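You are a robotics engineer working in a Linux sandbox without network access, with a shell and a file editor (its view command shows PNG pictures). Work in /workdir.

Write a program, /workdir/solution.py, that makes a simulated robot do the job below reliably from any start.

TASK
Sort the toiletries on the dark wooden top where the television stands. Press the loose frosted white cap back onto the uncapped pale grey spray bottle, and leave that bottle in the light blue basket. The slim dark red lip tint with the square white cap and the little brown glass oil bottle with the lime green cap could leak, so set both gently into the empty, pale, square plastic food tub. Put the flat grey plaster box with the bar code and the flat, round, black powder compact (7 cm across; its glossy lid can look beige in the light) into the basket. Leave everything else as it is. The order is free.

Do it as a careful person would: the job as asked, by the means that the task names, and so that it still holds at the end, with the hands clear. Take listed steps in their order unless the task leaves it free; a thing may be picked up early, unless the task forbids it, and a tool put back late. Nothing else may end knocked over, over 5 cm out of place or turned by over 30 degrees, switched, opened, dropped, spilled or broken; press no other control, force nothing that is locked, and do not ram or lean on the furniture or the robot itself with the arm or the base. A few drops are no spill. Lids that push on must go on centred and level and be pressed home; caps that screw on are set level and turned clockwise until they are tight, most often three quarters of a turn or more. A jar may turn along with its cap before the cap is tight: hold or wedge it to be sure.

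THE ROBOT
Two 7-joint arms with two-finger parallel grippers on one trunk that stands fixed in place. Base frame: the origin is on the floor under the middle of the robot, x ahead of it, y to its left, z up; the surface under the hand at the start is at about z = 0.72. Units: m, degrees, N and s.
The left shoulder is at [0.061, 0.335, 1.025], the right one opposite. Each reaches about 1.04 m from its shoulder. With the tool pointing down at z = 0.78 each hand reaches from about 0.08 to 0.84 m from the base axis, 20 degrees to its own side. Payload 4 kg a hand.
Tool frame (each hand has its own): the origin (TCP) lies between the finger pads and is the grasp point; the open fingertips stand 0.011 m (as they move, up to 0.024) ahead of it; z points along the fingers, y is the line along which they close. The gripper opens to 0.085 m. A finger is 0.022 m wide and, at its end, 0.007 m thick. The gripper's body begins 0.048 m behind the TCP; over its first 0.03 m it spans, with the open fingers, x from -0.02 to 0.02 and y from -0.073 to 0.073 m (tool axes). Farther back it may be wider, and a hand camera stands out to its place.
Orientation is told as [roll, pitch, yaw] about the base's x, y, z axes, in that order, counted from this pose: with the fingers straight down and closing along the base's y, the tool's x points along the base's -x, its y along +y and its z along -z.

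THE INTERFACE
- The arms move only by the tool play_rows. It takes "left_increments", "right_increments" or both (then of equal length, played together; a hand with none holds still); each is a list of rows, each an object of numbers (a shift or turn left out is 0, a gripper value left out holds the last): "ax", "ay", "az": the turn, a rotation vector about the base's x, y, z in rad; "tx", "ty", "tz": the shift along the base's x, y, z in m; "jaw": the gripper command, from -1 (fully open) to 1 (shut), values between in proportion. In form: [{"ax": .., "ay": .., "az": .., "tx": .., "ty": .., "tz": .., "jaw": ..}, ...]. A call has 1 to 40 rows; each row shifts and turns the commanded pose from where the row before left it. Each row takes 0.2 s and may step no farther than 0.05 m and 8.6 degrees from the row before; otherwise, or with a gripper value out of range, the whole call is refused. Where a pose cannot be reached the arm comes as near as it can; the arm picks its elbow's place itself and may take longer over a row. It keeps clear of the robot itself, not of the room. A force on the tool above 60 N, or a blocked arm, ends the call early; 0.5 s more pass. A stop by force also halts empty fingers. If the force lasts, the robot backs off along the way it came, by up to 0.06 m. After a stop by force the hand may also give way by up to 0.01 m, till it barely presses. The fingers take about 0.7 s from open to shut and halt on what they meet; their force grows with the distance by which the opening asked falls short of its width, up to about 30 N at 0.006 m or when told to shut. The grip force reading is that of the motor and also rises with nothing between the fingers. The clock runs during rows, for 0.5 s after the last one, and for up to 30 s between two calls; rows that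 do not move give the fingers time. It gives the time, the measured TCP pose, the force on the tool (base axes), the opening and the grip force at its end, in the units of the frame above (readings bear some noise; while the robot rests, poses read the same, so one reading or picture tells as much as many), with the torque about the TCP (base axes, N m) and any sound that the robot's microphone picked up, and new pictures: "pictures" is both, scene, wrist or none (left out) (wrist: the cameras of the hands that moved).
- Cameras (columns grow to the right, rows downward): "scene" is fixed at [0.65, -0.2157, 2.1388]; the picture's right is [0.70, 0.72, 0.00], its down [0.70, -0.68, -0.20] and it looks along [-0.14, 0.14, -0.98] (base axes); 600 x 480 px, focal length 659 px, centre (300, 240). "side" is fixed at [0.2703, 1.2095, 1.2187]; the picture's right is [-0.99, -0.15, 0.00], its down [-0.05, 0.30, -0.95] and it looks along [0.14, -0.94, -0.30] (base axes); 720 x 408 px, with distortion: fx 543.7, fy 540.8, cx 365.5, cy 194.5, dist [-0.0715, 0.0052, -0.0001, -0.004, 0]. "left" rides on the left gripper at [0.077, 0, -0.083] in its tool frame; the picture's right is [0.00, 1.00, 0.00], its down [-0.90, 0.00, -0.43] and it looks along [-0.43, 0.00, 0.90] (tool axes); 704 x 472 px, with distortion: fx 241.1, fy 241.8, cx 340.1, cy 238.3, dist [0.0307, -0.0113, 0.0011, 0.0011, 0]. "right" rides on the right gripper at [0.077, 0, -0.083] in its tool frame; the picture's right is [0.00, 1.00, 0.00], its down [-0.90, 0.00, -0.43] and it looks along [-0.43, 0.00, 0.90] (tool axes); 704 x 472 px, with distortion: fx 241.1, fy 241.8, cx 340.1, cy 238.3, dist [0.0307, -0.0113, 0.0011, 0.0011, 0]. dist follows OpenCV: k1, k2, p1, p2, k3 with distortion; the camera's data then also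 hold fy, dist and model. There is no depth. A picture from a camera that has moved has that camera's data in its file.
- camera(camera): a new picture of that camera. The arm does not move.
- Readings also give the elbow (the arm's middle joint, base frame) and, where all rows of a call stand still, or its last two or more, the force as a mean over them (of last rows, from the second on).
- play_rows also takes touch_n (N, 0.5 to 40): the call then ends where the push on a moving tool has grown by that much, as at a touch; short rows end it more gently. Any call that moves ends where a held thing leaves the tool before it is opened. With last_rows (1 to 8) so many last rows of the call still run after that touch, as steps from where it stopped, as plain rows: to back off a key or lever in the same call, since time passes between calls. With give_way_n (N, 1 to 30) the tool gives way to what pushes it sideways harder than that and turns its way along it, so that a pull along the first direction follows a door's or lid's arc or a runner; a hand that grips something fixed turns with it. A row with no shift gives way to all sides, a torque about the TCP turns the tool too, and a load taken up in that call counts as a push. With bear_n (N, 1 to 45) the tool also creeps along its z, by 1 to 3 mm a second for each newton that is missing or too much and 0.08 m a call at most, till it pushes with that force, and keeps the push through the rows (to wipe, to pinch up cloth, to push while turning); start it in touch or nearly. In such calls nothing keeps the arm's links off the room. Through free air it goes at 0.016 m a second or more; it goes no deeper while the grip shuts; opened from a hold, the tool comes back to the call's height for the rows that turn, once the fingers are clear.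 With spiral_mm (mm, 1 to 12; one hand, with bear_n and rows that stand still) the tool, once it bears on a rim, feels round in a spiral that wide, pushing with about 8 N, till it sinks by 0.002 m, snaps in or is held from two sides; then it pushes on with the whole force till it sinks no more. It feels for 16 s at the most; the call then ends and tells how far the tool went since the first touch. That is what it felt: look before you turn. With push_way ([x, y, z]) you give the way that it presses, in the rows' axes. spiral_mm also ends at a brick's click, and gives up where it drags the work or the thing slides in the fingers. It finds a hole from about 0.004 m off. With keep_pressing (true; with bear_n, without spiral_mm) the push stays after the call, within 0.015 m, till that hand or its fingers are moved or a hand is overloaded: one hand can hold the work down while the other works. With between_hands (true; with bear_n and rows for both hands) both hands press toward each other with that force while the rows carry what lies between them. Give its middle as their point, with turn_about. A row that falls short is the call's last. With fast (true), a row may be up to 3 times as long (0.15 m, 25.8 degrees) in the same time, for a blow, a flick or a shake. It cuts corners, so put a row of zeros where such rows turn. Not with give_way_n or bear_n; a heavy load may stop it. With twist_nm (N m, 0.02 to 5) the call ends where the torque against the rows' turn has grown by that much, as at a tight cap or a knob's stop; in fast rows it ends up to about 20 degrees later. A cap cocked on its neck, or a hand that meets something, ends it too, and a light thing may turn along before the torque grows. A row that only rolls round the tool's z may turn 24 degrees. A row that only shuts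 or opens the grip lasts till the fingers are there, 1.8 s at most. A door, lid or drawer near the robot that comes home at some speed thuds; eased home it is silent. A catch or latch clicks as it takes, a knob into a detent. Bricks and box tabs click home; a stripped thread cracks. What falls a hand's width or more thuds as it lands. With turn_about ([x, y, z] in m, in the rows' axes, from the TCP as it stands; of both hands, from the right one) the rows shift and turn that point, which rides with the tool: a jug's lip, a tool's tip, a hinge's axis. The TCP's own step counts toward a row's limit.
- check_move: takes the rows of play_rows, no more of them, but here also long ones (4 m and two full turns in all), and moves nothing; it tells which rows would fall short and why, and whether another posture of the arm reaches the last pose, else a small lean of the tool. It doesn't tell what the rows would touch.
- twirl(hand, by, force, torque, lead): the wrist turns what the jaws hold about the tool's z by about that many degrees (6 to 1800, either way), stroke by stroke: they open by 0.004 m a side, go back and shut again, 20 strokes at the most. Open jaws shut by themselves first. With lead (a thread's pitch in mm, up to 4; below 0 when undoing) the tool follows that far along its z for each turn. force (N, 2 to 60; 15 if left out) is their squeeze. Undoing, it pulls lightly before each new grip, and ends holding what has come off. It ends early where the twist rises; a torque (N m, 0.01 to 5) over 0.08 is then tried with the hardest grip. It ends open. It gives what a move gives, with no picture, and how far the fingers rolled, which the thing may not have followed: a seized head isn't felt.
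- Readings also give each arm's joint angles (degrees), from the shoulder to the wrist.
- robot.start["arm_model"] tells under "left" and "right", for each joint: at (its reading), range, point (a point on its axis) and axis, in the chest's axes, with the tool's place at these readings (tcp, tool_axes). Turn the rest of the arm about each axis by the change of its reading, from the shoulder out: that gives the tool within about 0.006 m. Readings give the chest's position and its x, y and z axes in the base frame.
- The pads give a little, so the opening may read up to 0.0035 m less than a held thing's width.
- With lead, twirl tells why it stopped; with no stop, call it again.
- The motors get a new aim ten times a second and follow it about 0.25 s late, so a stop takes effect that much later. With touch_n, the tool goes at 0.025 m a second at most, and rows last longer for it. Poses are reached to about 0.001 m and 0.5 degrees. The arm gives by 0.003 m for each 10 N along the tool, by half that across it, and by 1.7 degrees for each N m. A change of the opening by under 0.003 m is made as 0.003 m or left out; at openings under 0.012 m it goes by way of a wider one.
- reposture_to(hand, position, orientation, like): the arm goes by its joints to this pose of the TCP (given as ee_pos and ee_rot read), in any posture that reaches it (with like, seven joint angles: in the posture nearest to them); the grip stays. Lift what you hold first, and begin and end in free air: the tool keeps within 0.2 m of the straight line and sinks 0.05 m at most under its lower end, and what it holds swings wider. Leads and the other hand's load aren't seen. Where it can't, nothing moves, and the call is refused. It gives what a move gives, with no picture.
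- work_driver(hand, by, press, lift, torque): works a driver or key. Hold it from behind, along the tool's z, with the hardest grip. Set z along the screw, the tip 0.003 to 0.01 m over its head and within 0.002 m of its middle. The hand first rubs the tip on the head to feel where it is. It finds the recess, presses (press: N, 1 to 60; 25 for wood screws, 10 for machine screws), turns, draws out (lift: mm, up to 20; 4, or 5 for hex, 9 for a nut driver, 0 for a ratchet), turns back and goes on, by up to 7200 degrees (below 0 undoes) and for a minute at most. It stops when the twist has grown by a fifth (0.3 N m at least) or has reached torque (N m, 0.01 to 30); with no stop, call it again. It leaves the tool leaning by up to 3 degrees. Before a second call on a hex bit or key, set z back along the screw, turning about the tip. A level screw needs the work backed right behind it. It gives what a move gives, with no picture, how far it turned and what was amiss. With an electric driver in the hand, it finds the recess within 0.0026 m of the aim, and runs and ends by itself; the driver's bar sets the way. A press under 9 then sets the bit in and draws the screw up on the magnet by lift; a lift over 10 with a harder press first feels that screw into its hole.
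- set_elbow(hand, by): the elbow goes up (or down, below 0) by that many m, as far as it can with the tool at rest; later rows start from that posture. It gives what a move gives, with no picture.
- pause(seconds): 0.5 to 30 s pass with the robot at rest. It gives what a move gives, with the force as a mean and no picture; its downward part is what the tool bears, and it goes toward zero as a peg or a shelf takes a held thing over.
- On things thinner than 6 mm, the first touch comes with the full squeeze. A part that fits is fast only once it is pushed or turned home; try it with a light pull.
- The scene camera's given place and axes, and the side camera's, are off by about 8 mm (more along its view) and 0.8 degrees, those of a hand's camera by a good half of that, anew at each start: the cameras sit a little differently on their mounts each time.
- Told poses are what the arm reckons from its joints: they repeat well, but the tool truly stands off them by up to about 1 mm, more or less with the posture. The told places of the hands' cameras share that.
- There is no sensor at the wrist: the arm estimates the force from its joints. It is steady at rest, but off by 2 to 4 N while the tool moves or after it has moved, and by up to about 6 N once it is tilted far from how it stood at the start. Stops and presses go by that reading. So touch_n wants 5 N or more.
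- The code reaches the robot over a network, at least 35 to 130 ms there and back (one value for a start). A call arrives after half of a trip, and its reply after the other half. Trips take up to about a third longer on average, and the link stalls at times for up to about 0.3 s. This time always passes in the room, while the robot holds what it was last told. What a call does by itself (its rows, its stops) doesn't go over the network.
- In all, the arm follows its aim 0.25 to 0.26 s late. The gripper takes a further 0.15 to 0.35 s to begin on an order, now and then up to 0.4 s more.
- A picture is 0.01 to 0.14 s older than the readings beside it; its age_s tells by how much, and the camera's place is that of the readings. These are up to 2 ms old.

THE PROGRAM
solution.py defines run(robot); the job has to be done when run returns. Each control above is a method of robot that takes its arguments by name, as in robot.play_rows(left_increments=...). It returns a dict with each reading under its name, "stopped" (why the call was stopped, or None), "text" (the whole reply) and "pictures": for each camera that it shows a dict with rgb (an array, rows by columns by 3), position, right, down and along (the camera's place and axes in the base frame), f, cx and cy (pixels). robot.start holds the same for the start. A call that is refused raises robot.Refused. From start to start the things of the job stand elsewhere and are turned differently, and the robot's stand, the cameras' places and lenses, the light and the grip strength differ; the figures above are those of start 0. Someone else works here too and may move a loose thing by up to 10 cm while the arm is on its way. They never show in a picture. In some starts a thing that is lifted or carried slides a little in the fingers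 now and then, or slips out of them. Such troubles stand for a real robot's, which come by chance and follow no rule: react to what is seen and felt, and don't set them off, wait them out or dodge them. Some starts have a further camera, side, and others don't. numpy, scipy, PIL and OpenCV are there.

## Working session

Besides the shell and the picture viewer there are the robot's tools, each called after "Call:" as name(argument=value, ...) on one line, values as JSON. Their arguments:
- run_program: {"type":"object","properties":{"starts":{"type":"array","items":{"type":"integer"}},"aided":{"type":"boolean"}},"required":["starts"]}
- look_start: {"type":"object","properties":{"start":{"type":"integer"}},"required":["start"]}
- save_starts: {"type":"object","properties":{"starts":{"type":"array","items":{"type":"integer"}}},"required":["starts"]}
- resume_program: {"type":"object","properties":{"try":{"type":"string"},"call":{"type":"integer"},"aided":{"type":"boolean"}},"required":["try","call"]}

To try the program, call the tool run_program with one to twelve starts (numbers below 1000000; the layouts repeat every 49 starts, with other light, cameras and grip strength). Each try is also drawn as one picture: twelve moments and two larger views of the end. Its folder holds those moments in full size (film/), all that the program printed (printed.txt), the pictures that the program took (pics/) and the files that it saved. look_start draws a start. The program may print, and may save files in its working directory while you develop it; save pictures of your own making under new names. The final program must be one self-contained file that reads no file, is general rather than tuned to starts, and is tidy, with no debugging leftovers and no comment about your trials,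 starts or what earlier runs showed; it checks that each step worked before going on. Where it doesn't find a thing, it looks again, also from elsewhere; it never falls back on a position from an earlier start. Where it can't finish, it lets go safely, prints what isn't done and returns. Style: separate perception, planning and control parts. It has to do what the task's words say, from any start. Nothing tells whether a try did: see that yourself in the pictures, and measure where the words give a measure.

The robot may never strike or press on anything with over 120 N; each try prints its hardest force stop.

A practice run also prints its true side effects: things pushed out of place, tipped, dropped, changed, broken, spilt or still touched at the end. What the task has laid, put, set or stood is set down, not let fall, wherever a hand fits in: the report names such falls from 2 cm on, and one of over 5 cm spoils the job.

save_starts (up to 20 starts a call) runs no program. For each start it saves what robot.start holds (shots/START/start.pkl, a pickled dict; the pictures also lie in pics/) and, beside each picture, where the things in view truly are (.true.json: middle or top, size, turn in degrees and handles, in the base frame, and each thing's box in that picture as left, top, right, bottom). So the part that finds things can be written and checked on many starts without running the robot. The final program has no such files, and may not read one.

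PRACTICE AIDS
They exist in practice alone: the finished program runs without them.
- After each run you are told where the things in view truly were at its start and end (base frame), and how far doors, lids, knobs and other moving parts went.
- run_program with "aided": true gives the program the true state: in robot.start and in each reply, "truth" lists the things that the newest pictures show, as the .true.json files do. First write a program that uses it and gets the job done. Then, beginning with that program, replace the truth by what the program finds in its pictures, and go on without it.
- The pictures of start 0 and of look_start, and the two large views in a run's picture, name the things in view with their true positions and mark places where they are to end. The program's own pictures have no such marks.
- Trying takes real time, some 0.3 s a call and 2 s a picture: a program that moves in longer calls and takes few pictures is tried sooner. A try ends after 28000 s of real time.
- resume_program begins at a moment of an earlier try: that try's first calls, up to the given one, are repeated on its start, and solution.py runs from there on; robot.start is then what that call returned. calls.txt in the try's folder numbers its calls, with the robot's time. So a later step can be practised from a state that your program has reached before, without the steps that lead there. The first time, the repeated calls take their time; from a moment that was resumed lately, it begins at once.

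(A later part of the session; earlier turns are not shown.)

```bash
cd /workdir && cat src/e_job.py
```

```text
# ======================================================================================
# The job
# ======================================================================================

ATTEMPTS = 8
SURE = 0.5              # the least score at which a sighting counts where the thing is expected
FOUND = 0.6             # the least score at which it counts anywhere else
STILL = 0.006           # a thing that is seen farther than this from its place has been moved


class Workplace:
    """The arms and what they know of the room: getting about and looking round."""

    def __init__(self, robot):
        self.arms = {side: Arm(robot, side) for side in HANDS}
        pictures = robot.start["pictures"]
        views = [View(side, pictures[side], arm.pose, arm.opening) for side, arm in self.arms.items()]
        views.append(View("scene", pictures["scene"]))
        self.room = Room(find_front_edge(views))
        self.middle = find_blue_patch(views, self.room.edge)
        self.surveys = 0
        self.handled = set()

    @property
    def sides(self):
        """The arms whose cameras are known well enough to work by."""
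        return [side for side, arm in self.arms.items() if arm.mount_error is not None]

    def travel(self, arm, end):
        rise, across, sink = plan_path(self.room, arm.side, arm.pose, end, arm.opening, arm.roll, arm.hold)
        if np.linalg.norm(rise.p[-1] - arm.pose.p) > 0.003:
            arm.follow(rise, 2)
        arm.follow(across)
        if np.linalg.norm(end.p - across.p[-1]) > 0.003:
            arm.follow(sink, 2)
        arm.raise_elbow()

    def park(self, arm, others=()):
        """Bring an arm to rest, clear of the other one's way through these tool poses."""
        other = self.arms[other_side(arm.side)]
        for parking in plan_parking(self.room, arm.side, arm.pose, [other.pose, *others])[:6]:
            with suppress(OutOfReach):
                if np.linalg.norm(parking.p - arm.pose.p) > 0.03 or arm.wound_up:
                    self.travel(arm, parking)
                if arm.wound_up:
                    arm.unwind()
                return

    def make_way(self, arm, tools):
        self.park(self.arms[other_side(arm.side)], tools)

    def get_ready(self):
        """Bring both hands level to the front of the top, where it is safe to turn them."""
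        for arm in self.arms.values():
            depth = self.room.depth(arm.pose.p)
            if depth > 0.04:
                arm.go(arm.pose.shifted((0.03 - depth) * self.room.edge.R[:, 0]), 4)
        for arm in self.arms.values():
            if arm.wound_up:
                self.park(arm)

    def take_pictures(self, span):
        """Pictures of the top from a row of places along its edge, which differ from survey to survey."""
        room, views = self.room, []
        for side, stations in plan_stations(room, HANDS, self.middle, span).items():
            arm, own = self.arms[side], []
            tools = [plan_survey_view(room, side, along, n) for n, along in enumerate(stations, self.surveys)]
            tools = [tool for tool in tools if tool is not None]
            self.make_way(arm, tools)
            arm.open_to(FULL_OPENING)
            for tool in tools:
                with suppress(OutOfReach):
                    self.travel(arm, tool)
                    own.append(arm.picture())
            if arm.mount_error is None:
                arm.mount_error = find_mount_error(own)
            if arm.mount_error is not None:
                for view in own:
                    view.remount(arm.mount_error)
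                views += own
        self.surveys += 1
        if not views:
            raise Trouble("the top could not be seen")
        return views

    def survey(self, wanted):
        """Look the whole top over, find the wanted things on it and measure the relief of the rest."""
        room = self.room
        span = 0.6 if self.surveys and any(thing not in room.things for thing in wanted) else 0.48
        views = self.take_pictures(span)
        room.edge = find_front_edge(views)
        coarse, fine = (room.strip(self.middle, span + 0.22, 0.38, cell) for cell in (0.003, 0.0015))
        wall = find_wall(views, coarse)
        if wall is None:
            raise Trouble("the television could not be seen")
        reachable = np.arange(fine.shape[0])[:, None] < 2 * np.resize(wall.repeat(2), fine.shape[1]) - 8
        for thing in wanted:
            self.locate(thing, views, fine, reachable)
        room.set_relief(coarse, find_relief(views, coarse), wall, find_bare_wood(views, coarse))
        if BASKET in room.things:
            self.middle = room.along(room.things[BASKET].p)

    def locate(self, thing, views, grid, within):
        """Note where these pictures show a thing, or that they don't; tells which."""
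        room = self.room
        if thing in room.things and self.confirm(thing, views_of(room.things[thing].p, views)):
            return True
        last = room.things.pop(thing, None)
        on_top, in_basket = sighting_on_top(thing, views, grid, within), None
        if thing in self.handled and GOALS[thing] is BASKET and BASKET in room.things:
            in_basket = sighting_in_basket(thing, room.things[BASKET], views)
        expected = last is not None and room.contains(BASKET, last.p)
        if on_top and on_top.score > max(FOUND, in_basket.support if in_basket else 0.0):
            foot = TOP if thing.rim else room.foot_height(on_top.pose.p)
            room.things[thing] = fit_outline(thing, Pose(at_height(on_top.pose.p, foot), on_top.pose.R), views)[0]
        elif in_basket and in_basket.support > (SURE if expected else FOUND):
            top = in_basket.pose.p + thing.height * in_basket.pose.R[:, 2]
            room.things[thing] = Pose(top - thing.height * UP, about_z(in_basket.pose.yaw))
        return thing in room.things

    def confirm(self, thing, views):
        """Whether the pictures show the thing about where it was; if so, its pose is put right."""
        last = self.room.things[thing]
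        seen = examine(thing, last, views, reach=0.004)
        if seen.support < SURE or level_distance(seen.pose.p, last.p) > STILL:
            return False
        self.room.things[thing] = seen.pose
        return True

    def look(self, arm):
        """A picture of the room. A held thing is checked for having slid in the fingers, and masked."""
        view = arm.picture()
        if arm.hold:
            thing = arm.hold.thing
            seen = sighting_in_fingers(thing, arm.load, view)
            if seen.support > SURE and np.linalg.norm(seen.pose.p - arm.load.p) > 0.002:
                arm.hold = arm.hold.found_at(arm.pose, seen.pose)
            foot = load_points(thing)
            view.hide(arm.load.apply(np.vstack([foot, foot + thing.height * UP])), 4)
        return view

    def glances(self, arm, thing, count, distance, axes=None):
        """So many pictures of the place where a thing should be, with the hand turned to these axes."""
        target, views = self.room.things[thing].p + thing.height * UP, []
        axes = arm.pose.R if axes is None else axes
        for tool in islice(plan_glances(self.room, arm.side, axes, target, distance, arm.opening, arm.hold), 8):
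            with suppress(OutOfReach):
                self.travel(arm, tool)
                views.append(self.look(arm))
            if len(views) == count:
                break
        if not views:
            raise Trouble(f"no place from which to see the {thing.name}")
        return views

    def look_around(self, arm, thing, count=3):
        """Find a thing again from a few places above where it was, and with it what belongs in it."""
        room, last = self.room, self.room.things[thing]
        views = self.glances(arm, thing, count, 0.22)
        grid = Grid.around(last.p, 0.14 + thing.top[0] / 2, 0.0015)
        near = np.linalg.norm((grid.places(0.0) - last.p)[..., :2], axis=-1) < 0.16
        held = arm.hold.thing if arm.hold else None
        contents = [other for other, pose in room.things.items()
                    if thing is TUB and other not in (TUB, held) and room.contains(TUB, pose.p)]
        for other in (thing, *contents):
            if not self.locate(other, views, grid, near):
                raise Trouble(f"the {other.name} is not where it should be")
        if thing is BASKET and level_distance(last.p, room.things[BASKET].p) > STILL:
            raise Trouble("the basket has been moved")


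class Job:
    """The steps of the job, each with its check."""

    def __init__(self, robot):
        self.place = Workplace(robot)
        self.room, self.arms = self.place.room, self.place.arms
        self.asides = cycle([0.0, 0.0, 0.0015, -0.0015])    # how far beside the bottle's axis the cap is tried

    @property
    def capped(self):
        return any(arm.snapped for arm in self.arms.values())

    def cap_is_over(self, height):
        """Whether the cap is known to be on the bottle, no more than this far above its seat."""
        cap, bottle = self.room.things.get(CAP), self.room.things.get(BOTTLE)
        if cap is None or bottle is None:
            return False
        return level_distance(cap.p, bottle.p) < 0.01 and cap.p[2] - bottle.p[2] < CAP_SEAT + height

    def is_done(self, thing):
        if thing is CAP:
            return self.capped
        return thing in self.room.things and self.room.contains(GOALS[thing], self.room.things[thing].p)

    def in_sight(self):
        """The things that a survey can find: not those that others may cover by now."""
        covered = [thing for thing, goal in GOALS.items() if goal is not TUB and self.is_done(thing)]
        if self.cap_is_over(0.03):
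            covered.append(BOTTLE)
        return [thing for thing in THINGS if thing not in covered]

    def reach_for(self, arm, hold, pose):
        """Bring the open fingers down round a thing, looking on the way; False if it has been moved."""
        thing, room = hold.thing, self.room
        tool = hold.tool_at(pose)
        over = pose.p[2] + thing.height - tool.p[2] + fingertip(hold.wide) + 0.012
        self.place.travel(arm, tool.shifted((over + 0.04) * UP))
        arm.open_to(hold.wide)
        for above in (over, 0.0, None):
            before = room.things[thing]
            if not self.place.confirm(thing, [arm.picture()]):
                return False
            tool = room.things[thing] @ before.inverse() @ tool
            if above is None:
                return True
            arm.settle(Pose(at_height(tool.p, arm.pose.p[2]), tool.R), 0.0008)
            if arm.lower_to(tool.p[2] + above, 0.004) and arm.pose.p[2] > tool.p[2] + 0.003:
                return False

    def take(self, thing):
        """Pick the thing up; gives the arm that holds it."""
        room = self.room
        for _ in range(3):
            side, hold, pose, goal = plan_grasp(room, thing, goal_spots(room, thing), self.place.sides)
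            arm = self.arms[side]
            self.place.make_way(arm, [hold.tool_at(pose), hold.tool_at(goal)])
            room.things[thing] = pose
            if self.reach_for(arm, hold, pose):
                arm.grip(hold)
                self.place.handled.add(thing)
                self.place.confirm(thing, [arm.picture()])
                arm.hold = hold.found_at(arm.pose, room.things[thing])
                return arm
            self.place.look_around(arm, thing)
        raise Trouble(f"the fingers did not get round the {thing.name}")

    def aim(self, arm):
        """Carry the held thing near its goal and look at that; gives the pose in which to leave it."""
        thing, room = arm.hold.thing, self.room
        goal = GOALS[thing]
        for _ in range(3):
            pose, _ = plan_place(room, arm.side, arm.hold, goal_spots(room, thing))
            if pose is None:
                raise Trouble(f"no room for the {thing.name}")
            before = room.things[goal]
            views = self.place.glances(arm, goal, 1, 0.13 + goal.top[0] / 2, arm.hold.tool_at(pose).R)
            if self.place.confirm(goal, views):
                return room.things[goal] @ before.inverse() @ pose
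            self.place.look_around(arm, goal)
        raise Trouble(f"the {goal.name} is not seen in the same place twice")

    def set_down(self, arm, pose, above, below):
        """Lower the held thing from so high above this pose to so far below; whether it came to bear."""
        tool = arm.hold.tool_at(pose)
        self.place.travel(arm, tool.shifted(above * UP))
        arm.settle(tool.shifted(above * UP), 0.0007)
        return arm.lower_to(tool.p[2] + 0.012, 0.004) or arm.lower_to(tool.p[2] - below)

    def release(self, arm):
        """Let go of what is held, and rise clear of it."""
        hold, pose = arm.hold, arm.load
        self.room.things[hold.thing] = Pose(pose.p, about_z(pose.yaw))
        arm.open_to(hold.loose)
        arm.go(arm.pose.shifted((pose.p[2] + hold.thing.height + 0.04 - arm.pose.p[2]) * UP))

    def put(self, thing):
        """Move a thing into its container, and see that it is there.

        What lies in the basket gives way before it can be felt, so the thing is only nestled into that.
        """
        arm, goal = self.take(thing), GOALS[thing]
        soft = goal is BASKET
        for _ in range(3):
            pose = self.aim(arm)
            above = max(TOP + goal.height - pose.p[2], 0.0) + 0.025
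            bears = self.set_down(arm, pose, above, 0.013 if soft else 0.04)
            if (bears or soft) and arm.load.p[2] < pose.p[2] + 0.025:
                break
        else:
            raise Trouble(f"the {thing.name} does not come to bear in the {goal.name}")
        self.release(arm)
        self.place.look_around(arm, thing if soft else goal, 2)
        if not self.is_done(thing):
            raise Trouble(f"the {thing.name} did not stay in the {goal.name}")

    def hook_cap(self, arm, seat):
        """Lower the held cap onto the collar, and hook it over that if it catches; whether it went down."""
        collar = seat.shifted((COLLAR - CAP_SEAT) * UP)
        if not self.set_down(arm, collar, 0.032, 0.018) or arm.load.p[2] > collar.p[2] + 0.008:
            return False
        if arm.load.p[2] > collar.p[2] - 0.006 and not arm.snapped:
            collar = Pose(at_height(collar.p, max(arm.load.p[2], collar.p[2] - 0.002)), collar.R)
            costs = hook_costs(self.room, arm.side, arm.hold, seat)
            tools = arm.hold.tool_at(collar @ hook(1 if costs[0] < costs[1] else -1))
            arm.go(arm.hold.tool_at(collar.shifted(0.008 * UP)))
            arm.settle(tools[0], 0.0006)
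            arm.feel_along(tools[1:])
            arm.lower_to(arm.hold.tool_at(collar).p[2] - 0.015)
        return arm.snapped or arm.load.p[2] < collar.p[2] - 0.006

    def seat_cap(self):
        """Bring the cap down over the bottle's collar. A miss may cock it in the fingers: it is taken anew."""
        arm = self.take(CAP)
        seat = self.aim(arm)
        if not self.hook_cap(arm, seat.shifted(next(self.asides) * seat.R[:, 1])):
            arm.go(arm.hold.tool_at(Pose(arm.load.p + 0.04 * UP, seat.R)))
            raise Trouble("the cap does not go over the bottle's collar")
        self.release(arm)
        self.room.things[CAP] = seat

    def press_cap(self):
        """Press the cap home with the shut fingertips, unless it stands too high to be over the collar."""
        cap = self.room.things[CAP]
        side, tool = plan_press(self.room, self.place.sides, cap.p + CAP.height * UP)
        arm = self.arms[side]
        self.place.make_way(arm, [tool])
        self.place.travel(arm, tool.shifted(0.04 * UP))
        arm.open_to(0.0)
        arm.settle(tool.shifted(0.018 * UP))
        if not arm.lower_to(tool.p[2] - 0.008):
            raise Trouble("the cap is no longer on the bottle")
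        too_high = arm.pose.p[2] - tool.p[2]
        if too_high > 0.007:
            self.room.things[CAP] = cap.shifted(too_high * UP)
        else:
            arm.press_until_snap(48)
        arm.go(arm.pose.shifted(0.05 * UP))
        if not self.capped:
            raise Trouble("the cap did not snap on")

    def do(self, thing):
        for needed in (thing, GOALS[thing]):
            if needed not in self.room.things:
                raise Trouble(f"the {needed.name} was not found")
        if thing is not CAP:
            self.put(thing)
            return
        if not self.cap_is_over(0.004):
            self.seat_cap()
        if not self.capped:
            self.press_cap()

    def put_aside(self, arm):
        """Stand the held thing on the top again; failing that, let it go on whatever bears it."""
        failed = []
        while arm.hold and len(failed) < 6:
            spots = spare_spots(self.room, arm.hold.thing, arm.load, failed)
            pose, _ = plan_place(self.room, arm.side, arm.hold, spots)
            if pose is None:
                break
            failed.append(pose.p)
            with suppress(Trouble):
                if self.set_down(arm, pose, 0.025, 0.04) and arm.load.p[2] < pose.p[2] + 0.02:
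                    arm.hold = arm.hold.found_at(arm.pose, pose)
                    self.release(arm)
        with suppress(Trouble):
            if arm.hold and arm.lower_to(TOP):
                self.release(arm)

    def clear_hands(self):
        """Set down what is held, and bring both arms to rest."""
        for arm in sorted(self.arms.values(), key=lambda arm: arm.pose.p[2]):
            self.put_aside(arm)
            with suppress(Trouble):
                self.place.park(arm)

    def run(self):
        """Work through the steps, looking the top over again after each trouble; gives what is not done."""
        tries, troubles, unsure = dict.fromkeys(GOALS, 0), {}, True
        with suppress(Trouble):
            self.place.get_ready()
        while todo := [thing for thing in GOALS if not self.is_done(thing) and tries[thing] < ATTEMPTS]:
            if OIL in todo and TINT in todo:
                todo.remove(TINT)   # in the tub it would be in the way of the hand that brings the shorter bottle
            thing = min(todo, key=lambda thing: tries[thing] // 2)
            tries[thing] += 1
            try:
                if unsure:
                    self.place.survey(self.in_sight())
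                    unsure = False
                if not self.is_done(thing):
                    self.do(thing)
            except Trouble as trouble:
                troubles[thing], unsure = trouble, True
                self.clear_hands()
                if any(arm.hold for arm in self.arms.values()):
                    break
        self.clear_hands()
        return {thing: troubles.get(thing, "not tried") for thing in GOALS if not self.is_done(thing)}


def run(robot):
    job = Job(robot)
    undone = job.run()
    for thing, trouble in undone.items():
        print(f"Not done: {thing.name} {'onto' if thing is CAP else 'into'} the {GOALS[thing].name} ({trouble})")
    if not undone:
        print("The bottle is capped and all four things are in their containers.")
```

```bash
cd /workdir && cat src/c_planning.py
```

```text
# ======================================================================================
# Planning: reach, clearance and paths
# ======================================================================================

SHOULDERS = {"left": np.array([0.06, 0.33, 1.025]), "right": np.array([0.06, -0.33, 1.025])}
UPPER_ARM, FOREARM, WRIST_TO_TCP = 0.4208, 0.3143, 0.3095
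HEADINGS = np.arange(0.0, 360.0, 10.0)
PATH_STEP, PATH_TURN = 0.01, 2.0


def tool_axes(heading, lean):
    """Fingers down with the camera toward `heading`, then the tips swung that way by `lean`."""
    heading, lean = np.broadcast_arrays(heading, np.radians(lean))
    ahead, cos, sin = way(heading), np.cos(lean)[..., None], np.sin(lean)[..., None]
    x, z = cos * ahead + sin * UP, sin * ahead - cos * UP
    return np.stack([x, np.cross(z, x), z], -1)


def posture(side, tool):
    """With the elbow up: the wrist's distance from the shoulder, its three angles and the elbow."""
    fingers = tool.R[..., 2]
    to_wrist = tool.p - WRIST_TO_TCP * fingers - SHOULDERS[side]
    reach, out = np.linalg.norm(to_wrist, axis=-1), unit(to_wrist)
    hinge = unit(np.cross(UP, out))
    cos = np.clip((UPPER_ARM ** 2 + reach ** 2 - FOREARM ** 2) / (2 * UPPER_ARM * reach), -1, 1)[..., None]
    elbow = UPPER_ARM * (cos * out + np.sqrt(1 - cos ** 2) * np.cross(out, hinge))
    forearm = unit(to_wrist - elbow)
    wrist_hinge = unit(np.cross(forearm, fingers))
    bend = np.degrees(np.arccos(np.clip(np.sum(forearm * fingers, -1), -1, 1)))
    return (reach, signed_angle(hinge, wrist_hinge, forearm), bend,
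            signed_angle(-wrist_hinge, tool.R[..., 1], fingers), elbow + SHOULDERS[side])


def strain(side, tool):
    """About 0 in an easy posture, growing toward the joints' ends, infinite beyond them."""
    reach, twist, bend, roll, _ = posture(side, tool)
    twist, roll = np.abs(twist), np.abs(roll)
    cost = (ramp(reach, 0.64, 0.72) ** 2 + 2 * ramp(reach, 0.42, 0.3) ** 2 + 2 * ramp(bend, 45, 15) ** 2
            + ramp(bend, 85, 110) ** 2 + ramp(twist, 20, 75) ** 2 + 2 * ramp(roll, 80, 160) ** 2)
    possible = (reach > 0.3) & (reach < 0.722) & (bend > 15) & (bend < 110) & (twist < 75) & (roll < 160)
    return np.where(possible, cost, np.inf)


def working_strain(side, tools, lift=0.07):
    """The strain at these poses and above them, and the cost of getting in the other arm's way."""
    from_other = np.linalg.norm((tools.p - SHOULDERS[other_side(side)])[..., :2], axis=-1)
    return np.maximum(strain(side, tools), strain(side, tools.shifted(lift * UP))) + 4 * ramp(from_other, 0.48, 0.3)


@lru_cache(None)
def hand_balls(opening):
    """Centres and radii of balls, in the tool frame, that stand for the hand and its camera.

    The gap between the fingers counts too, for what gets in there is caught along with the load.
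    """
    gap = product((-0.011, 0.0, 0.011), (-opening / 4, opening / 4), np.linspace(fingertip(opening) - 0.02, -0.045, 6))
    balls = [(*point, 0.0) for point in gap]
    for half, corners in hand_links(opening):
        for a, b in zip(corners, corners[1:] + corners[:1]):
            n = int(np.ceil(np.hypot(a[0] - b[0], a[1] - b[1]) / 0.011))
            balls += [(x, *c, 0.0) for c in np.linspace(a, b, n, endpoint=False) for x in (-half, 0, half)]
    balls += [(0.0, 0.0, z, 0.047) for z in np.arange(-0.115, -0.34, -0.035)]
    balls += [(0.082, 0.0, -0.095, 0.032), (0.05, 0.0, -0.125, 0.03), (0.065, 0.0, -0.175, 0.04)]
    return np.array(balls)[:, :3], np.array(balls)[:, 3]


def load_points(thing):
    """Points round the foot of a thing, in its own frame."""
    return np.vstack([outline(*thing.footprint, 0.008)[0], np.zeros(3)])


def distance_to(thing, pose, points):
    """Signed distance to a thing and the space under it; of a container, only the wall counts."""
    local = (points - pose.p) @ pose.R
    across, above = outside(thing, local), local[..., 2] - thing.height
    if thing.rim:
        across = np.maximum(across, WALL_SLOPE * np.minimum(above, 0) - thing.rim - across)
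    return np.hypot(np.maximum(across, 0), np.maximum(above, 0)) + np.minimum(np.maximum(across, above), 0)


def distance_field(solid):
    """For a stack of level slices: how many cells each cell lies from the nearest solid one."""
    within = np.array([cv2.distanceTransform(np.uint8(~part), cv2.DIST_L2, cv2.DIST_MASK_PRECISE) for part in solid])
    within = np.minimum(within, 1000) ** 2
    squares = within.copy()
    for apart in range(1, len(solid)):
        np.minimum(squares[apart:], within[:-apart] + apart ** 2, out=squares[apart:])
        np.minimum(squares[:-apart], within[apart:] + apart ** 2, out=squares[:-apart])
    return np.sqrt(squares, out=squares)


class Room:
    """What is known of the room: the top's edge, the things of the job and the relief of the rest.

    Until there is a relief, only the space high above the front of the top counts as free.
    """

    def __init__(self, edge):
        self.edge = edge
        self.things = {}
        self.grid = self.relief = self.distances = self.bare = None

    def depth(self, points):
        return (points - self.edge.p) @ self.edge.R[:, 0]

    def along(self, points):
        return (points - self.edge.p) @ self.edge.R[:, 1]

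    def strip(self, middle, span, depth, cell):
        """A grid from just before the edge to this depth, and `span` to both sides of `middle`."""
        corner = Pose(np.array([-0.045, middle - span, 0.0]), np.eye(3))
        return Grid(self.edge @ corner, (round((depth + 0.045) / cell), round(2 * span / cell)), cell)

    def set_relief(self, grid, relief, wall, bare):
        """Keep the relief, with the wall and without the things of the job, and where the wood is bare."""
        places = grid.places(TOP)
        relief = np.where(self.depth(places) > -0.02, relief, TOP)
        taken_out = np.zeros(grid.shape, bool)
        for thing, pose in self.things.items():
            across = outside(thing, (places - pose.p) @ pose.R)
            own = (across < 0.008) & (relief < pose.p[2] + thing.height + 0.015)
            taken_out |= own & (across > -thing.rim - 0.009) if thing.rim else own
        relief[taken_out] = TOP
        relief = np.where(ndimage.maximum_filter(taken_out, 7), ndimage.grey_opening(relief, 3), relief)
        parts, _ = ndimage.label(relief > TOP + 0.02, np.ones((3, 3)))
        relief[(parts > 0) & (np.bincount(parts.ravel())[parts] < 20)] = TOP
        relief[np.arange(grid.shape[0])[:, None] >= wall] = np.inf
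        levels = np.arange(TOP, TOP + 0.25, grid.cell)
        solid = (relief > levels[:, None, None] - grid.cell / 2) & (relief > TOP + 0.0075)
        self.grid, self.relief = grid, relief
        self.bare = grid.cell * ndimage.distance_transform_edt(ndimage.median_filter(bare | taken_out, 5))
        self.distances = grid.cell * np.where(solid, 0.5 - distance_field(~solid), distance_field(solid) - 0.5)

    def foot_height(self, point):
        """The height of the floor that a thing at this point stands on."""
        return TOP + FLOOR * any(self.contains(container, point) for container in (BASKET, TUB))

    def contains(self, container, point):
        pose = self.things.get(container)
        return pose is not None and outside(container, (point - pose.p) @ pose.R) < 0

    def at(self, cells, points):
        return ndimage.map_coordinates(cells, np.moveaxis(self.grid.index(points), -1, 0), order=0, mode="nearest")

    def bare_radius(self, points):
        """How far round these points the top is plain wood."""
        return self.at(self.bare, points)

    def surface(self, points):
        """The height of whatever lies under these points, the containers aside."""
        heights = self.at(self.relief, points)
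        for thing, pose in self.things.items():
            if not thing.rim:
                top = pose.p + thing.height * pose.R[:, 2]
                covered = outside(thing, (points - top) * [1, 1, 0] @ about_z(pose.yaw)) < 0.004
                heights = np.where(covered, np.maximum(heights, top[2]), heights)
        return heights

    def gaps(self, points, ignore=()):
        """The distance of each point from everything but the bare top."""
        if self.distances is None:
            return np.minimum(0.2 - self.depth(points), points[..., 2] - TOP - 0.14)
        cells = [(points[..., 2] - TOP) / self.grid.cell, *np.moveaxis(self.grid.index(points), -1, 0)]
        gaps = ndimage.map_coordinates(self.distances, cells, order=1, mode="nearest")
        flat = points.reshape(-1, 3)
        low, high = flat.min(0), flat.max(0)
        for thing, pose in self.things.items():
            near = np.linalg.norm(np.clip(pose.p, low, high) - pose.p) < thing.height + thing.footprint[0] / 2 + 0.04
            if near and thing not in ignore:
                gaps = np.minimum(gaps, distance_to(thing, pose, points))
        return gaps

    def hand_gaps(self, tools, opening, ignore=()):
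        """The least distance of the fingers, and of the rest of the hand, from the room."""
        centres, radii = hand_balls(round(opening, 3))
        points = tools.apply(centres)
        gaps = self.gaps(points, ignore) - radii
        gaps[points[..., 2] - radii < TOP + 0.001] = -1.0
        fingers = centres[:, 2] > -0.035
        return gaps[..., fingers].min(-1), gaps[..., ~fingers].min(-1)

    def clearance(self, tools, opening, hold):
        """The least distance of the hand, and of what it holds, from the room."""
        ignore = (hold.thing,) if hold else ()
        gap = np.minimum(*self.hand_gaps(tools, opening, ignore))
        if hold:
            foot = (tools @ hold.pose).apply(load_points(hold.thing))
            gap = np.minimum(gap, np.minimum(self.gaps(foot, ignore), foot[..., 2] - TOP).min(-1))
        return gap

    def crowding(self, tools, opening, ignore=()):
        """0 where the hand has plenty of room, growing as it gets tight, infinite where it would touch."""
        fingers, body = self.hand_gaps(tools, opening, ignore)
        cost = 3 * ramp(fingers, 0.014, 0.0) ** 2 + 4 * ramp(body, 0.025, 0.0) ** 2
        return np.where((fingers > 0.0005) & (body > 0.003), cost, np.inf)


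def cheapest(costs, extra, limit=np.inf):
    """The index and total of the least cost + extra(indices), asking `extra` as seldom as can be."""
    order, best = np.argsort(costs), None
    for i in range(0, len(order), 48):
        batch = order[i:i + 48][costs[order[i:i + 48]] < limit]
        if not len(batch):
            break
        totals = costs[batch] + extra(batch)
        if totals.min() < limit:
            best, limit = batch[totals.argmin()], totals.min()
    return best, limit


def straight(side, start, end, roll=None):
    """Poses in small steps from start to end, turning the way that keeps the wrist in its range."""
    swing_axis = np.cross(start.R[:, 2], end.R[:, 2])
    swing = unit(swing_axis) * np.arctan2(np.linalg.norm(swing_axis), start.R[:, 2] @ end.R[:, 2])
    turn = signed_angle(Rotation.from_rotvec(swing).apply(start.R[:, 1]), end.R[:, 1], end.R[:, 2])
    if roll is None:
        roll = posture(side, start)[3]
    if abs(turn) > 5:
        turn += 360 * np.round((posture(side, end)[3] - roll - turn) / 360)
    n = int(max(1, np.ceil(np.linalg.norm(end.p - start.p) / PATH_STEP),
                np.ceil(np.hypot(turn, np.degrees(np.linalg.norm(swing))) / PATH_TURN)))
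    part = np.arange(1, n + 1)[:, None] / n
    turns = Rotation.from_rotvec(part * swing) * Rotation.from_rotvec(part * start.R[:, 2] * np.radians(turn))
    return Pose(start.p + part * (end.p - start.p), turns.as_matrix() @ start.R)


def taut(heights):
    """The lowest curve over these heights that has no dips."""
    hull = [0]
    for i in range(1, len(heights)):
        while len(hull) > 1 and ((heights[hull[-1]] - heights[hull[-2]]) * (i - hull[-2])
                                 <= (heights[i] - heights[hull[-2]]) * (hull[-1] - hull[-2])):
            hull.pop()
        hull.append(i)
    return np.interp(np.arange(len(heights)), hull, heights[hull])


def plan_path(room, side, start, end, opening, roll=None, hold=None, margin=0.02):
    """Legs from start to end: straight up, across as low as is safe, and straight down."""
    line = straight(side, start, end, roll)
    line = Pose(np.vstack([start.p, line.p]), np.concatenate([start.R[None], line.R]))
    clearance = partial(room.clearance, opening=opening, hold=hold)
    if clearance(line[-1:])[0] < 0:
        raise OutOfReach(f"no room for the {side} hand")
    arch = np.sin(np.linspace(0, np.pi, len(line.p)))[:, None] ** 0.7 if len(line.p) > 2 else 0.0
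    for bulge in (0.0, 0.03, 0.06, 0.1, 0.15):
        base = line.shifted(-bulge * np.nan_to_num(arch) * room.edge.R[:, 0])
        low, high = np.zeros(len(base.p)), np.maximum(TOP + 0.33 - base.p[:, 2], 0)
        most = clearance(base.shifted(high[:, None] * UP))
        if most.min() < min(0.015, most[0], max(most[-1], 0.004)) - 0.001:
            continue
        wanted = np.minimum(margin, most - 0.001)
        high[clearance(base) >= wanted] = 0.0
        for _ in range(6):
            half = (low + high) / 2
            clear = clearance(base.shifted(half[:, None] * UP)) >= wanted
            low, high = np.where(clear, low, half), np.where(clear, half, high)
        across = base.shifted((taut(ndimage.maximum_filter1d(high, 3) + base.p[:, 2]) - base.p[:, 2])[:, None] * UP)
        reach = posture(side, across)[0]
        if reach.min() > 0.26 and reach.max() < 0.732:
            return straight(side, start, across[0]), refined(across), straight(side, across[-1], end)
    raise OutOfReach(f"no free way for the {side} hand")


def refined(path):
    """The same path from its second pose on, with poses put in where its steps are long."""
    parts = [(path.p[i - 1] + (path.p[i] - path.p[i - 1]) * k / n, path.R[i])
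             for i in range(1, len(path.p))
             for n in [max(1, int(np.ceil(np.linalg.norm(path.p[i] - path.p[i - 1]) / 0.012)))]
             for k in range(1, n + 1)]
    return Pose(*map(np.array, zip(*parts)))


def plan_view(room, side, camera_place, target, heading, limit=3.0):
    """The tool pose that shows the target best from about this place; None if there is none."""
    headings, leans, pulls = (a.ravel() for a in np.meshgrid(HEADINGS, np.arange(5.0, 56, 8), [0, 0.04, 0.08, 0.12]))
    axes = tool_axes(headings, leans)
    places = camera_place + pulls[:, None] * unit((SHOULDERS[side] - camera_place) * [1, 1, 0])
    tools = Pose(places - axes @ CAMERA_MOUNT.p, axes)
    seen = (tools @ CAMERA_MOUNT).inverse().apply(target[None])[:, 0]
    across, down = seen[:, 0] / seen[:, 2], seen[:, 1] / seen[:, 2]
    costs = (strain(side, tools) + 15 * pulls + 2 * across ** 2 + 4 * (down + 0.15) ** 2
             + 0.8 * (1 - way(headings) @ way(heading)))
    costs[(np.abs(across) > 0.8) | (down > 0.25) | (down < -0.7)] = np.inf
    best, _ = cheapest(costs, lambda i: np.where(room.clearance(tools[i], FULL_OPENING, None) > 0.02, 0, np.inf), limit)
    return None if best is None else tools[best]


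def plan_glances(room, side, axes, target, distance, opening, hold):
    """Tool poses with these axes, best first and some way apart, that show the target beyond the fingers.

    A load is kept over the top where that can be done.
    """
    across, down, scales = (a.ravel() for a in np.meshgrid(
        np.linspace(-0.6, 0.6, 9), np.linspace(-0.65, -0.15, 6), [0.85, 1.0, 1.2, 1.45, 1.7]))
    rays = unit(np.column_stack([across, down, np.ones(len(down))])) @ (axes @ CAMERA_MOUNT.R).T
    tools = Pose(target - distance * scales[:, None] * rays - axes @ CAMERA_MOUNT.p, np.tile(axes, (len(rays), 1, 1)))
    costs = working_strain(side, tools, 0.02) + across ** 2 + 4 * (down + 0.35) ** 2 + np.abs(scales - 1)
    costs[room.clearance(tools, opening, hold) < 0.015] = np.inf
    if hold:
        costs += 4 * ramp(room.depth((tools @ hold.pose).p), 0.04, -0.01)
    while np.isfinite(costs.min()):
        best = tools[costs.argmin()]
        yield best
        costs[np.linalg.norm(tools.p - best.p, axis=1) < 0.25 * distance] = np.inf


def plan_stations(room, sides, middle, span):
    """For each arm, the places along the edge that it is to look from, the middle ones first."""
    alongs = middle + np.arange(-span, span + 0.01, 0.06)
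    places = room.edge.apply(np.column_stack([np.full(len(alongs), 0.08), alongs, np.zeros(len(alongs))]))
    distances = {side: np.linalg.norm(places - SHOULDERS[side], axis=1) for side in sides}
    nearest, stations = np.min(list(distances.values()), 0), {}
    for side in sides:
        count = np.count_nonzero(distances[side] == nearest)
        if count >= 3:
            own = np.sort(alongs[np.argsort(distances[side] - nearest, kind="stable")[:max(count, 6)]])
            stations[side] = own if abs(own[0] - middle) <= abs(own[-1] - middle) else own[::-1]
    return stations


def plan_survey_view(room, side, along, number):
    """One of a row of viewing poses that zigzags along the edge."""
    depth = (0.04, 0.13)[number % 2]
    place, target = room.edge.apply(np.array([[depth, along, TOP + 0.31], [0.11 + depth / 2, along, TOP]]))
    return plan_view(room, side, place, target, room.edge.yaw + (-35, 0, 35)[number % 3])


def skeleton(side, tools):
    """Points along the arm, from the shoulder to the TCP and the camera."""
    joints = [np.broadcast_to(SHOULDERS[side], tools.p.shape), posture(side, tools)[4],
              tools.p - WRIST_TO_TCP * tools.R[..., 2], tools.p, (tools @ CAMERA_MOUNT).p]
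    return np.concatenate([np.linspace(a, b, 6, axis=-2) for a, b in zip(joints, joints[1:])], -2)


def plan_parking(room, side, now, others):
    """Resting poses high over or before the top's edge, best first: away from the other arm while
    its tool goes from one of the poses `others` to the next."""
    bearings, radii = (a.ravel() for a in np.meshgrid(np.arange(-110.0, 111, 10), [0.24, 0.3, 0.36, 0.42]))
    tools = Pose(SHOULDERS[side] + radii[:, None] * way(bearings), tool_axes(bearings, 0.0))
    other = other_side(side)
    legs = zip(others, others[1:] + others[-1:])
    swept = [skeleton(other, straight(other, a, b)[::-4]).reshape(-1, 3) for a, b in legs]
    gap = cKDTree(np.vstack(swept)).query(skeleton(side, tools))[0].min(-1)
    depth, moved = room.depth(tools.p), np.linalg.norm(tools.p - now.p, axis=1)
    from_shoulder = np.linalg.norm((np.linspace(now.p, tools.p, 12) - SHOULDERS[side])[..., :2], axis=-1).min(0)
    costs = 15 * ramp(gap, 0.28, 0.0) + 2 * ramp(depth, 0.0, 0.1) + 3 * np.abs(radii - 0.36) + moved + (moved > 0.03)
    off_trunk = (tools.p[:, 0] > 0.13) | (np.abs(tools.p[:, 1]) > 0.5)
    free = off_trunk & (from_shoulder > 0.2) & (depth < 0.09) & (room.clearance(tools, FULL_OPENING, None) > 0.03)
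    return [tools[i] for i in np.argsort(costs) if free[i]]


# ======================================================================================
# Planning: where to take hold, and where to put things
# ======================================================================================

@dataclass(frozen=True)
class Hold:
    """How a thing sits in the fingers."""
    thing: Thing
    width: float
    pose: Pose          # the thing's frame in the tool's

    @property
    def wide(self):
        return min(self.width + 2 * self.thing.play, FULL_OPENING)

    @property
    def tight(self):
        return self.width - self.thing.squeeze

    @property
    def loose(self):
        return self.width + 0.009

    def tool_at(self, thing_pose):
        return thing_pose @ self.pose.inverse()

    def found_at(self, tool, thing_pose):
        """This hold with the thing at the place where it was seen; the fingers keep it square."""
        return replace(self, pose=Pose((tool.inverse() @ thing_pose).p, self.pose.R))

    @property
    def overlap(self):
        """How far the thing can slide down before it leaves the pads."""
        return self.thing.height - self.pose.inverse().apply(fingertip(self.width) * UP[None])[0, 2]

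    def at_its_end(self, width):
        """This hold with the thing, now this wide between the pads, as far down as it can hang."""
        return Hold(self.thing, width, self.pose.shifted(-self.overlap * self.pose.R[:, 2]))


@dataclass(frozen=True)
class Spots:
    """Places for the foot of a thing, each with its cost."""
    places: np.ndarray
    costs: np.ndarray
    on_bottle: bool = False
    yaw: float = None   # the turn of the thing that is best kept, if any


def holds_for(thing):
    """The ways to hold a standing thing from above, each with its cost."""
    sides = [(0.0, thing.footprint[1])]
    if thing.symmetry == 180:
        sides.append((90.0, thing.footprint[0]))
    leans = (0.0, 8.0, 16.0, 24.0, 31.0, 38.0, 45.0, -10.0, -20.0)
    offsets = (0.0,) if thing.round else (0.0, 0.004, -0.004)
    for (heading, width), lean, offset, (rank, height) in product(sides, leans, offsets, enumerate(thing.grips)):
        axes = tool_axes(heading, lean)
        pad_end = np.array([offset - 0.004 * np.clip(lean / 20, -1, 1), 0.0, fingertip(width)])
        cost = 0.35 * rank + (lean / 30) ** 2 + 0.2 * (lean < 0) + 60 * abs(offset)
        yield Hold(thing, width, Pose(height * UP - axes @ pad_end, axes).inverse()), cost


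def turned(places, yaws):
    """Upright poses for every pair of place and yaw."""
    axes = np.array([about_z(yaw) for yaw in yaws])
    return Pose(np.repeat(places, len(yaws), 0), np.tile(axes, (len(places), 1, 1)))


def hook(side):
    """How the cap moves in its own frame, from over the collar's top, to slip over the collar.

    One side (1 or -1 along x) dips past the collar's edge and is drawn against it, which centres
    the cap; then the other side is let down.
    """
    keys = np.array([(0.003, 0.008, 14), (0.003, 0.0027, 14), (-0.002, 0.0027, 14),
                     (-0.002, -0.003, 0), (0.0, -0.004, 0)])
    steps = [np.linspace(a, b, 5)[[1, 2, 3, 4, 4]] for a, b in zip(keys, keys[1:])]
    along, up, tilt = np.vstack([keys[0], *steps]).T
    return Pose(np.column_stack([side * along, np.zeros(len(up)), up]),
                Rotation.from_euler("y", side * tilt[:, None], degrees=True).as_matrix())


def hook_costs(room, side, hold, seats):
    """The cost of hooking the held cap on toward 1 and toward -1, for these poses of the seated cap."""
    tools = [hold.tool_at(seats.shifted((COLLAR - CAP_SEAT) * UP) @ hook(toward)[0]) for toward in (1, -1)]
    return [strain(side, tool) + room.crowding(tool, hold.width, (CAP, BOTTLE)) for tool in tools]


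def plan_place(room, side, hold, spots, limit=np.inf):
    """The best pose to leave the held thing in, and its cost; no pose if there is none under the limit."""
    poses = turned(spots.places, HEADINGS)
    tools = hold.tool_at(poses)

    def tightness(i):
        if spots.on_bottle:
            hooking = np.minimum(*hook_costs(room, side, hold, poses[i]))
            return room.crowding(tools[i], hold.loose, (CAP, BOTTLE)) + hooking
        foot = poses[i].shifted(0.008 * UP).apply(load_points(hold.thing))
        fits = room.gaps(foot, (hold.thing,)).min(-1) > 0.002
        return np.where(fits, room.crowding(tools[i], hold.loose, (hold.thing,)), np.inf)

    costs = np.repeat(spots.costs, len(HEADINGS)) + working_strain(side, tools)
    if spots.yaw is not None:
        costs += 6 * (1 - poses.R[..., 0] @ way(spots.yaw))
    best, cost = cheapest(costs, tightness, limit)
    return (None if best is None else poses[best]), cost


def plan_grasp(room, thing, spots, sides):
    """The arm, the hold and the turned pose of the thing that suit both taking and placing it."""
    pose = room.things[thing]
    poses = turned(pose.p[None], HEADINGS if thing.round else pose.yaw + np.arange(0, 360, thing.symmetry))
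    options = []
    for side, (hold, cost) in product(sides, holds_for(thing)):
        tools = hold.tool_at(poses)
        best, cost = cheapest(cost + working_strain(side, tools),
                              lambda i: room.crowding(tools[i], hold.wide, (thing,)))
        if best is not None:
            options.append((cost, side, hold, poses[best]))
    choice, least = None, np.inf
    for cost, side, hold, pose in sorted(options, key=lambda option: option[0]):
        place, place_cost = plan_place(room, side, hold, spots, least - cost)
        if place is not None:
            choice, least = (side, hold, pose, place), cost + place_cost
    if choice is None:
        raise Trouble(f"no way to take and place the {thing.name}")
    return choice


def tub_spots(room, thing):
    """The four quarters of the tub's floor, those far from what stands there first."""
    places = room.things[TUB].apply(0.019 * way(np.arange(45.0, 360, 90)) + FLOOR * UP)
    others = [room.things[t].p for t in (OIL, TINT) if t is not thing and t in room.things]
    return Spots(places, sum((10 * ramp(np.linalg.norm(places - p, axis=1), 0.034, 0.02) for p in others), np.zeros(4)))


def basket_spots(room, thing):
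    """Low places in the basket where a flat thing is borne by what lies there, with no hole to slide into."""
    basket, radius = room.things[BASKET], max(thing.top[:2]) / 2
    x, y = np.meshgrid(np.arange(-0.084, 0.085, 0.004), np.arange(-0.052, 0.053, 0.004))
    local = np.column_stack([x.ravel(), y.ravel(), np.zeros(x.size)])
    local = local[outside(BASKET, local) < -thing.top[1] / 2 - BASKET.rim - 0.008]
    disc = np.vstack([r * way(np.arange(0.0, 360, 0.2 / r)) for r in np.arange(radius + 0.016, 0.002, -0.004)])
    places, heights = basket.apply(local), room.surface(basket.apply(local[:, None] + disc))
    under = np.linalg.norm(disc, axis=1) < radius + 0.001
    places[:, 2] = np.maximum(np.percentile(heights[:, under], 99, axis=1), TOP + FLOOR)
    off_wall = outside(BASKET, local[:, None] + disc) < -BASKET.rim - 0.012
    holes = np.mean(off_wall * ramp(places[:, 2:] - heights, 0.04, 0.07), axis=1)
    sticks_out = ramp(places[:, 2] - TOP - BASKET.height, -0.004, 0.004)
    costs = 150 * (places[:, 2] - TOP) + 30 * holes + 20 * sticks_out
    order = np.argsort(costs)[:120]
    return Spots(places[order], costs[order] - costs.min())


def goal_spots(room, thing):
    """Where the job wants this thing."""
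    if GOALS[thing] is BOTTLE:
        return Spots(room.things[BOTTLE].p[None] + CAP_SEAT * UP, np.zeros(1), on_bottle=True)
    return tub_spots(room, thing) if GOALS[thing] is TUB else basket_spots(room, thing)


def spare_spots(room, thing, load, failed):
    """Places on the plain wood under or near a held thing, away from those that have failed."""
    origin, radius = at_height(load.p, TOP), thing.footprint[0] / 2
    places = origin + np.vstack([np.zeros(3), *(r * way(np.arange(0.0, 360, 12)) for r in np.arange(0.02, 0.25, 0.02))])
    costs = 30 * np.linalg.norm(places - origin, axis=1) + 20 * ramp(room.bare_radius(places) - radius, 0.012, -0.008)
    costs[room.depth(places) < 0.02 + radius] = np.inf
    for i, place in enumerate(places):
        if room.foot_height(place) > TOP or any(level_distance(place, spot) < 0.05 for spot in failed):
            costs[i] = np.inf
    return Spots(places, costs, yaw=load.yaw)


def plan_press(room, sides, top):
    """The arm and pose in which shut fingertips rest on this point from above."""
    headings, leans = (a.ravel() for a in np.meshgrid(HEADINGS, [0.0, 6.0, 12.0]))
    axes = tool_axes(headings, leans)
    tools = Pose(top - fingertip(0.0) * axes[..., 2], axes)
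    options = [(cheapest(working_strain(side, tools) + leans / 3,
                         lambda i: room.crowding(tools[i], 0.0, (CAP, BOTTLE))), side) for side in sides]
    (best, _), side = min(options, key=lambda option: option[0][1])
    if best is None:
        raise Trouble("no way to press the cap")
    return side, tools[best]
```

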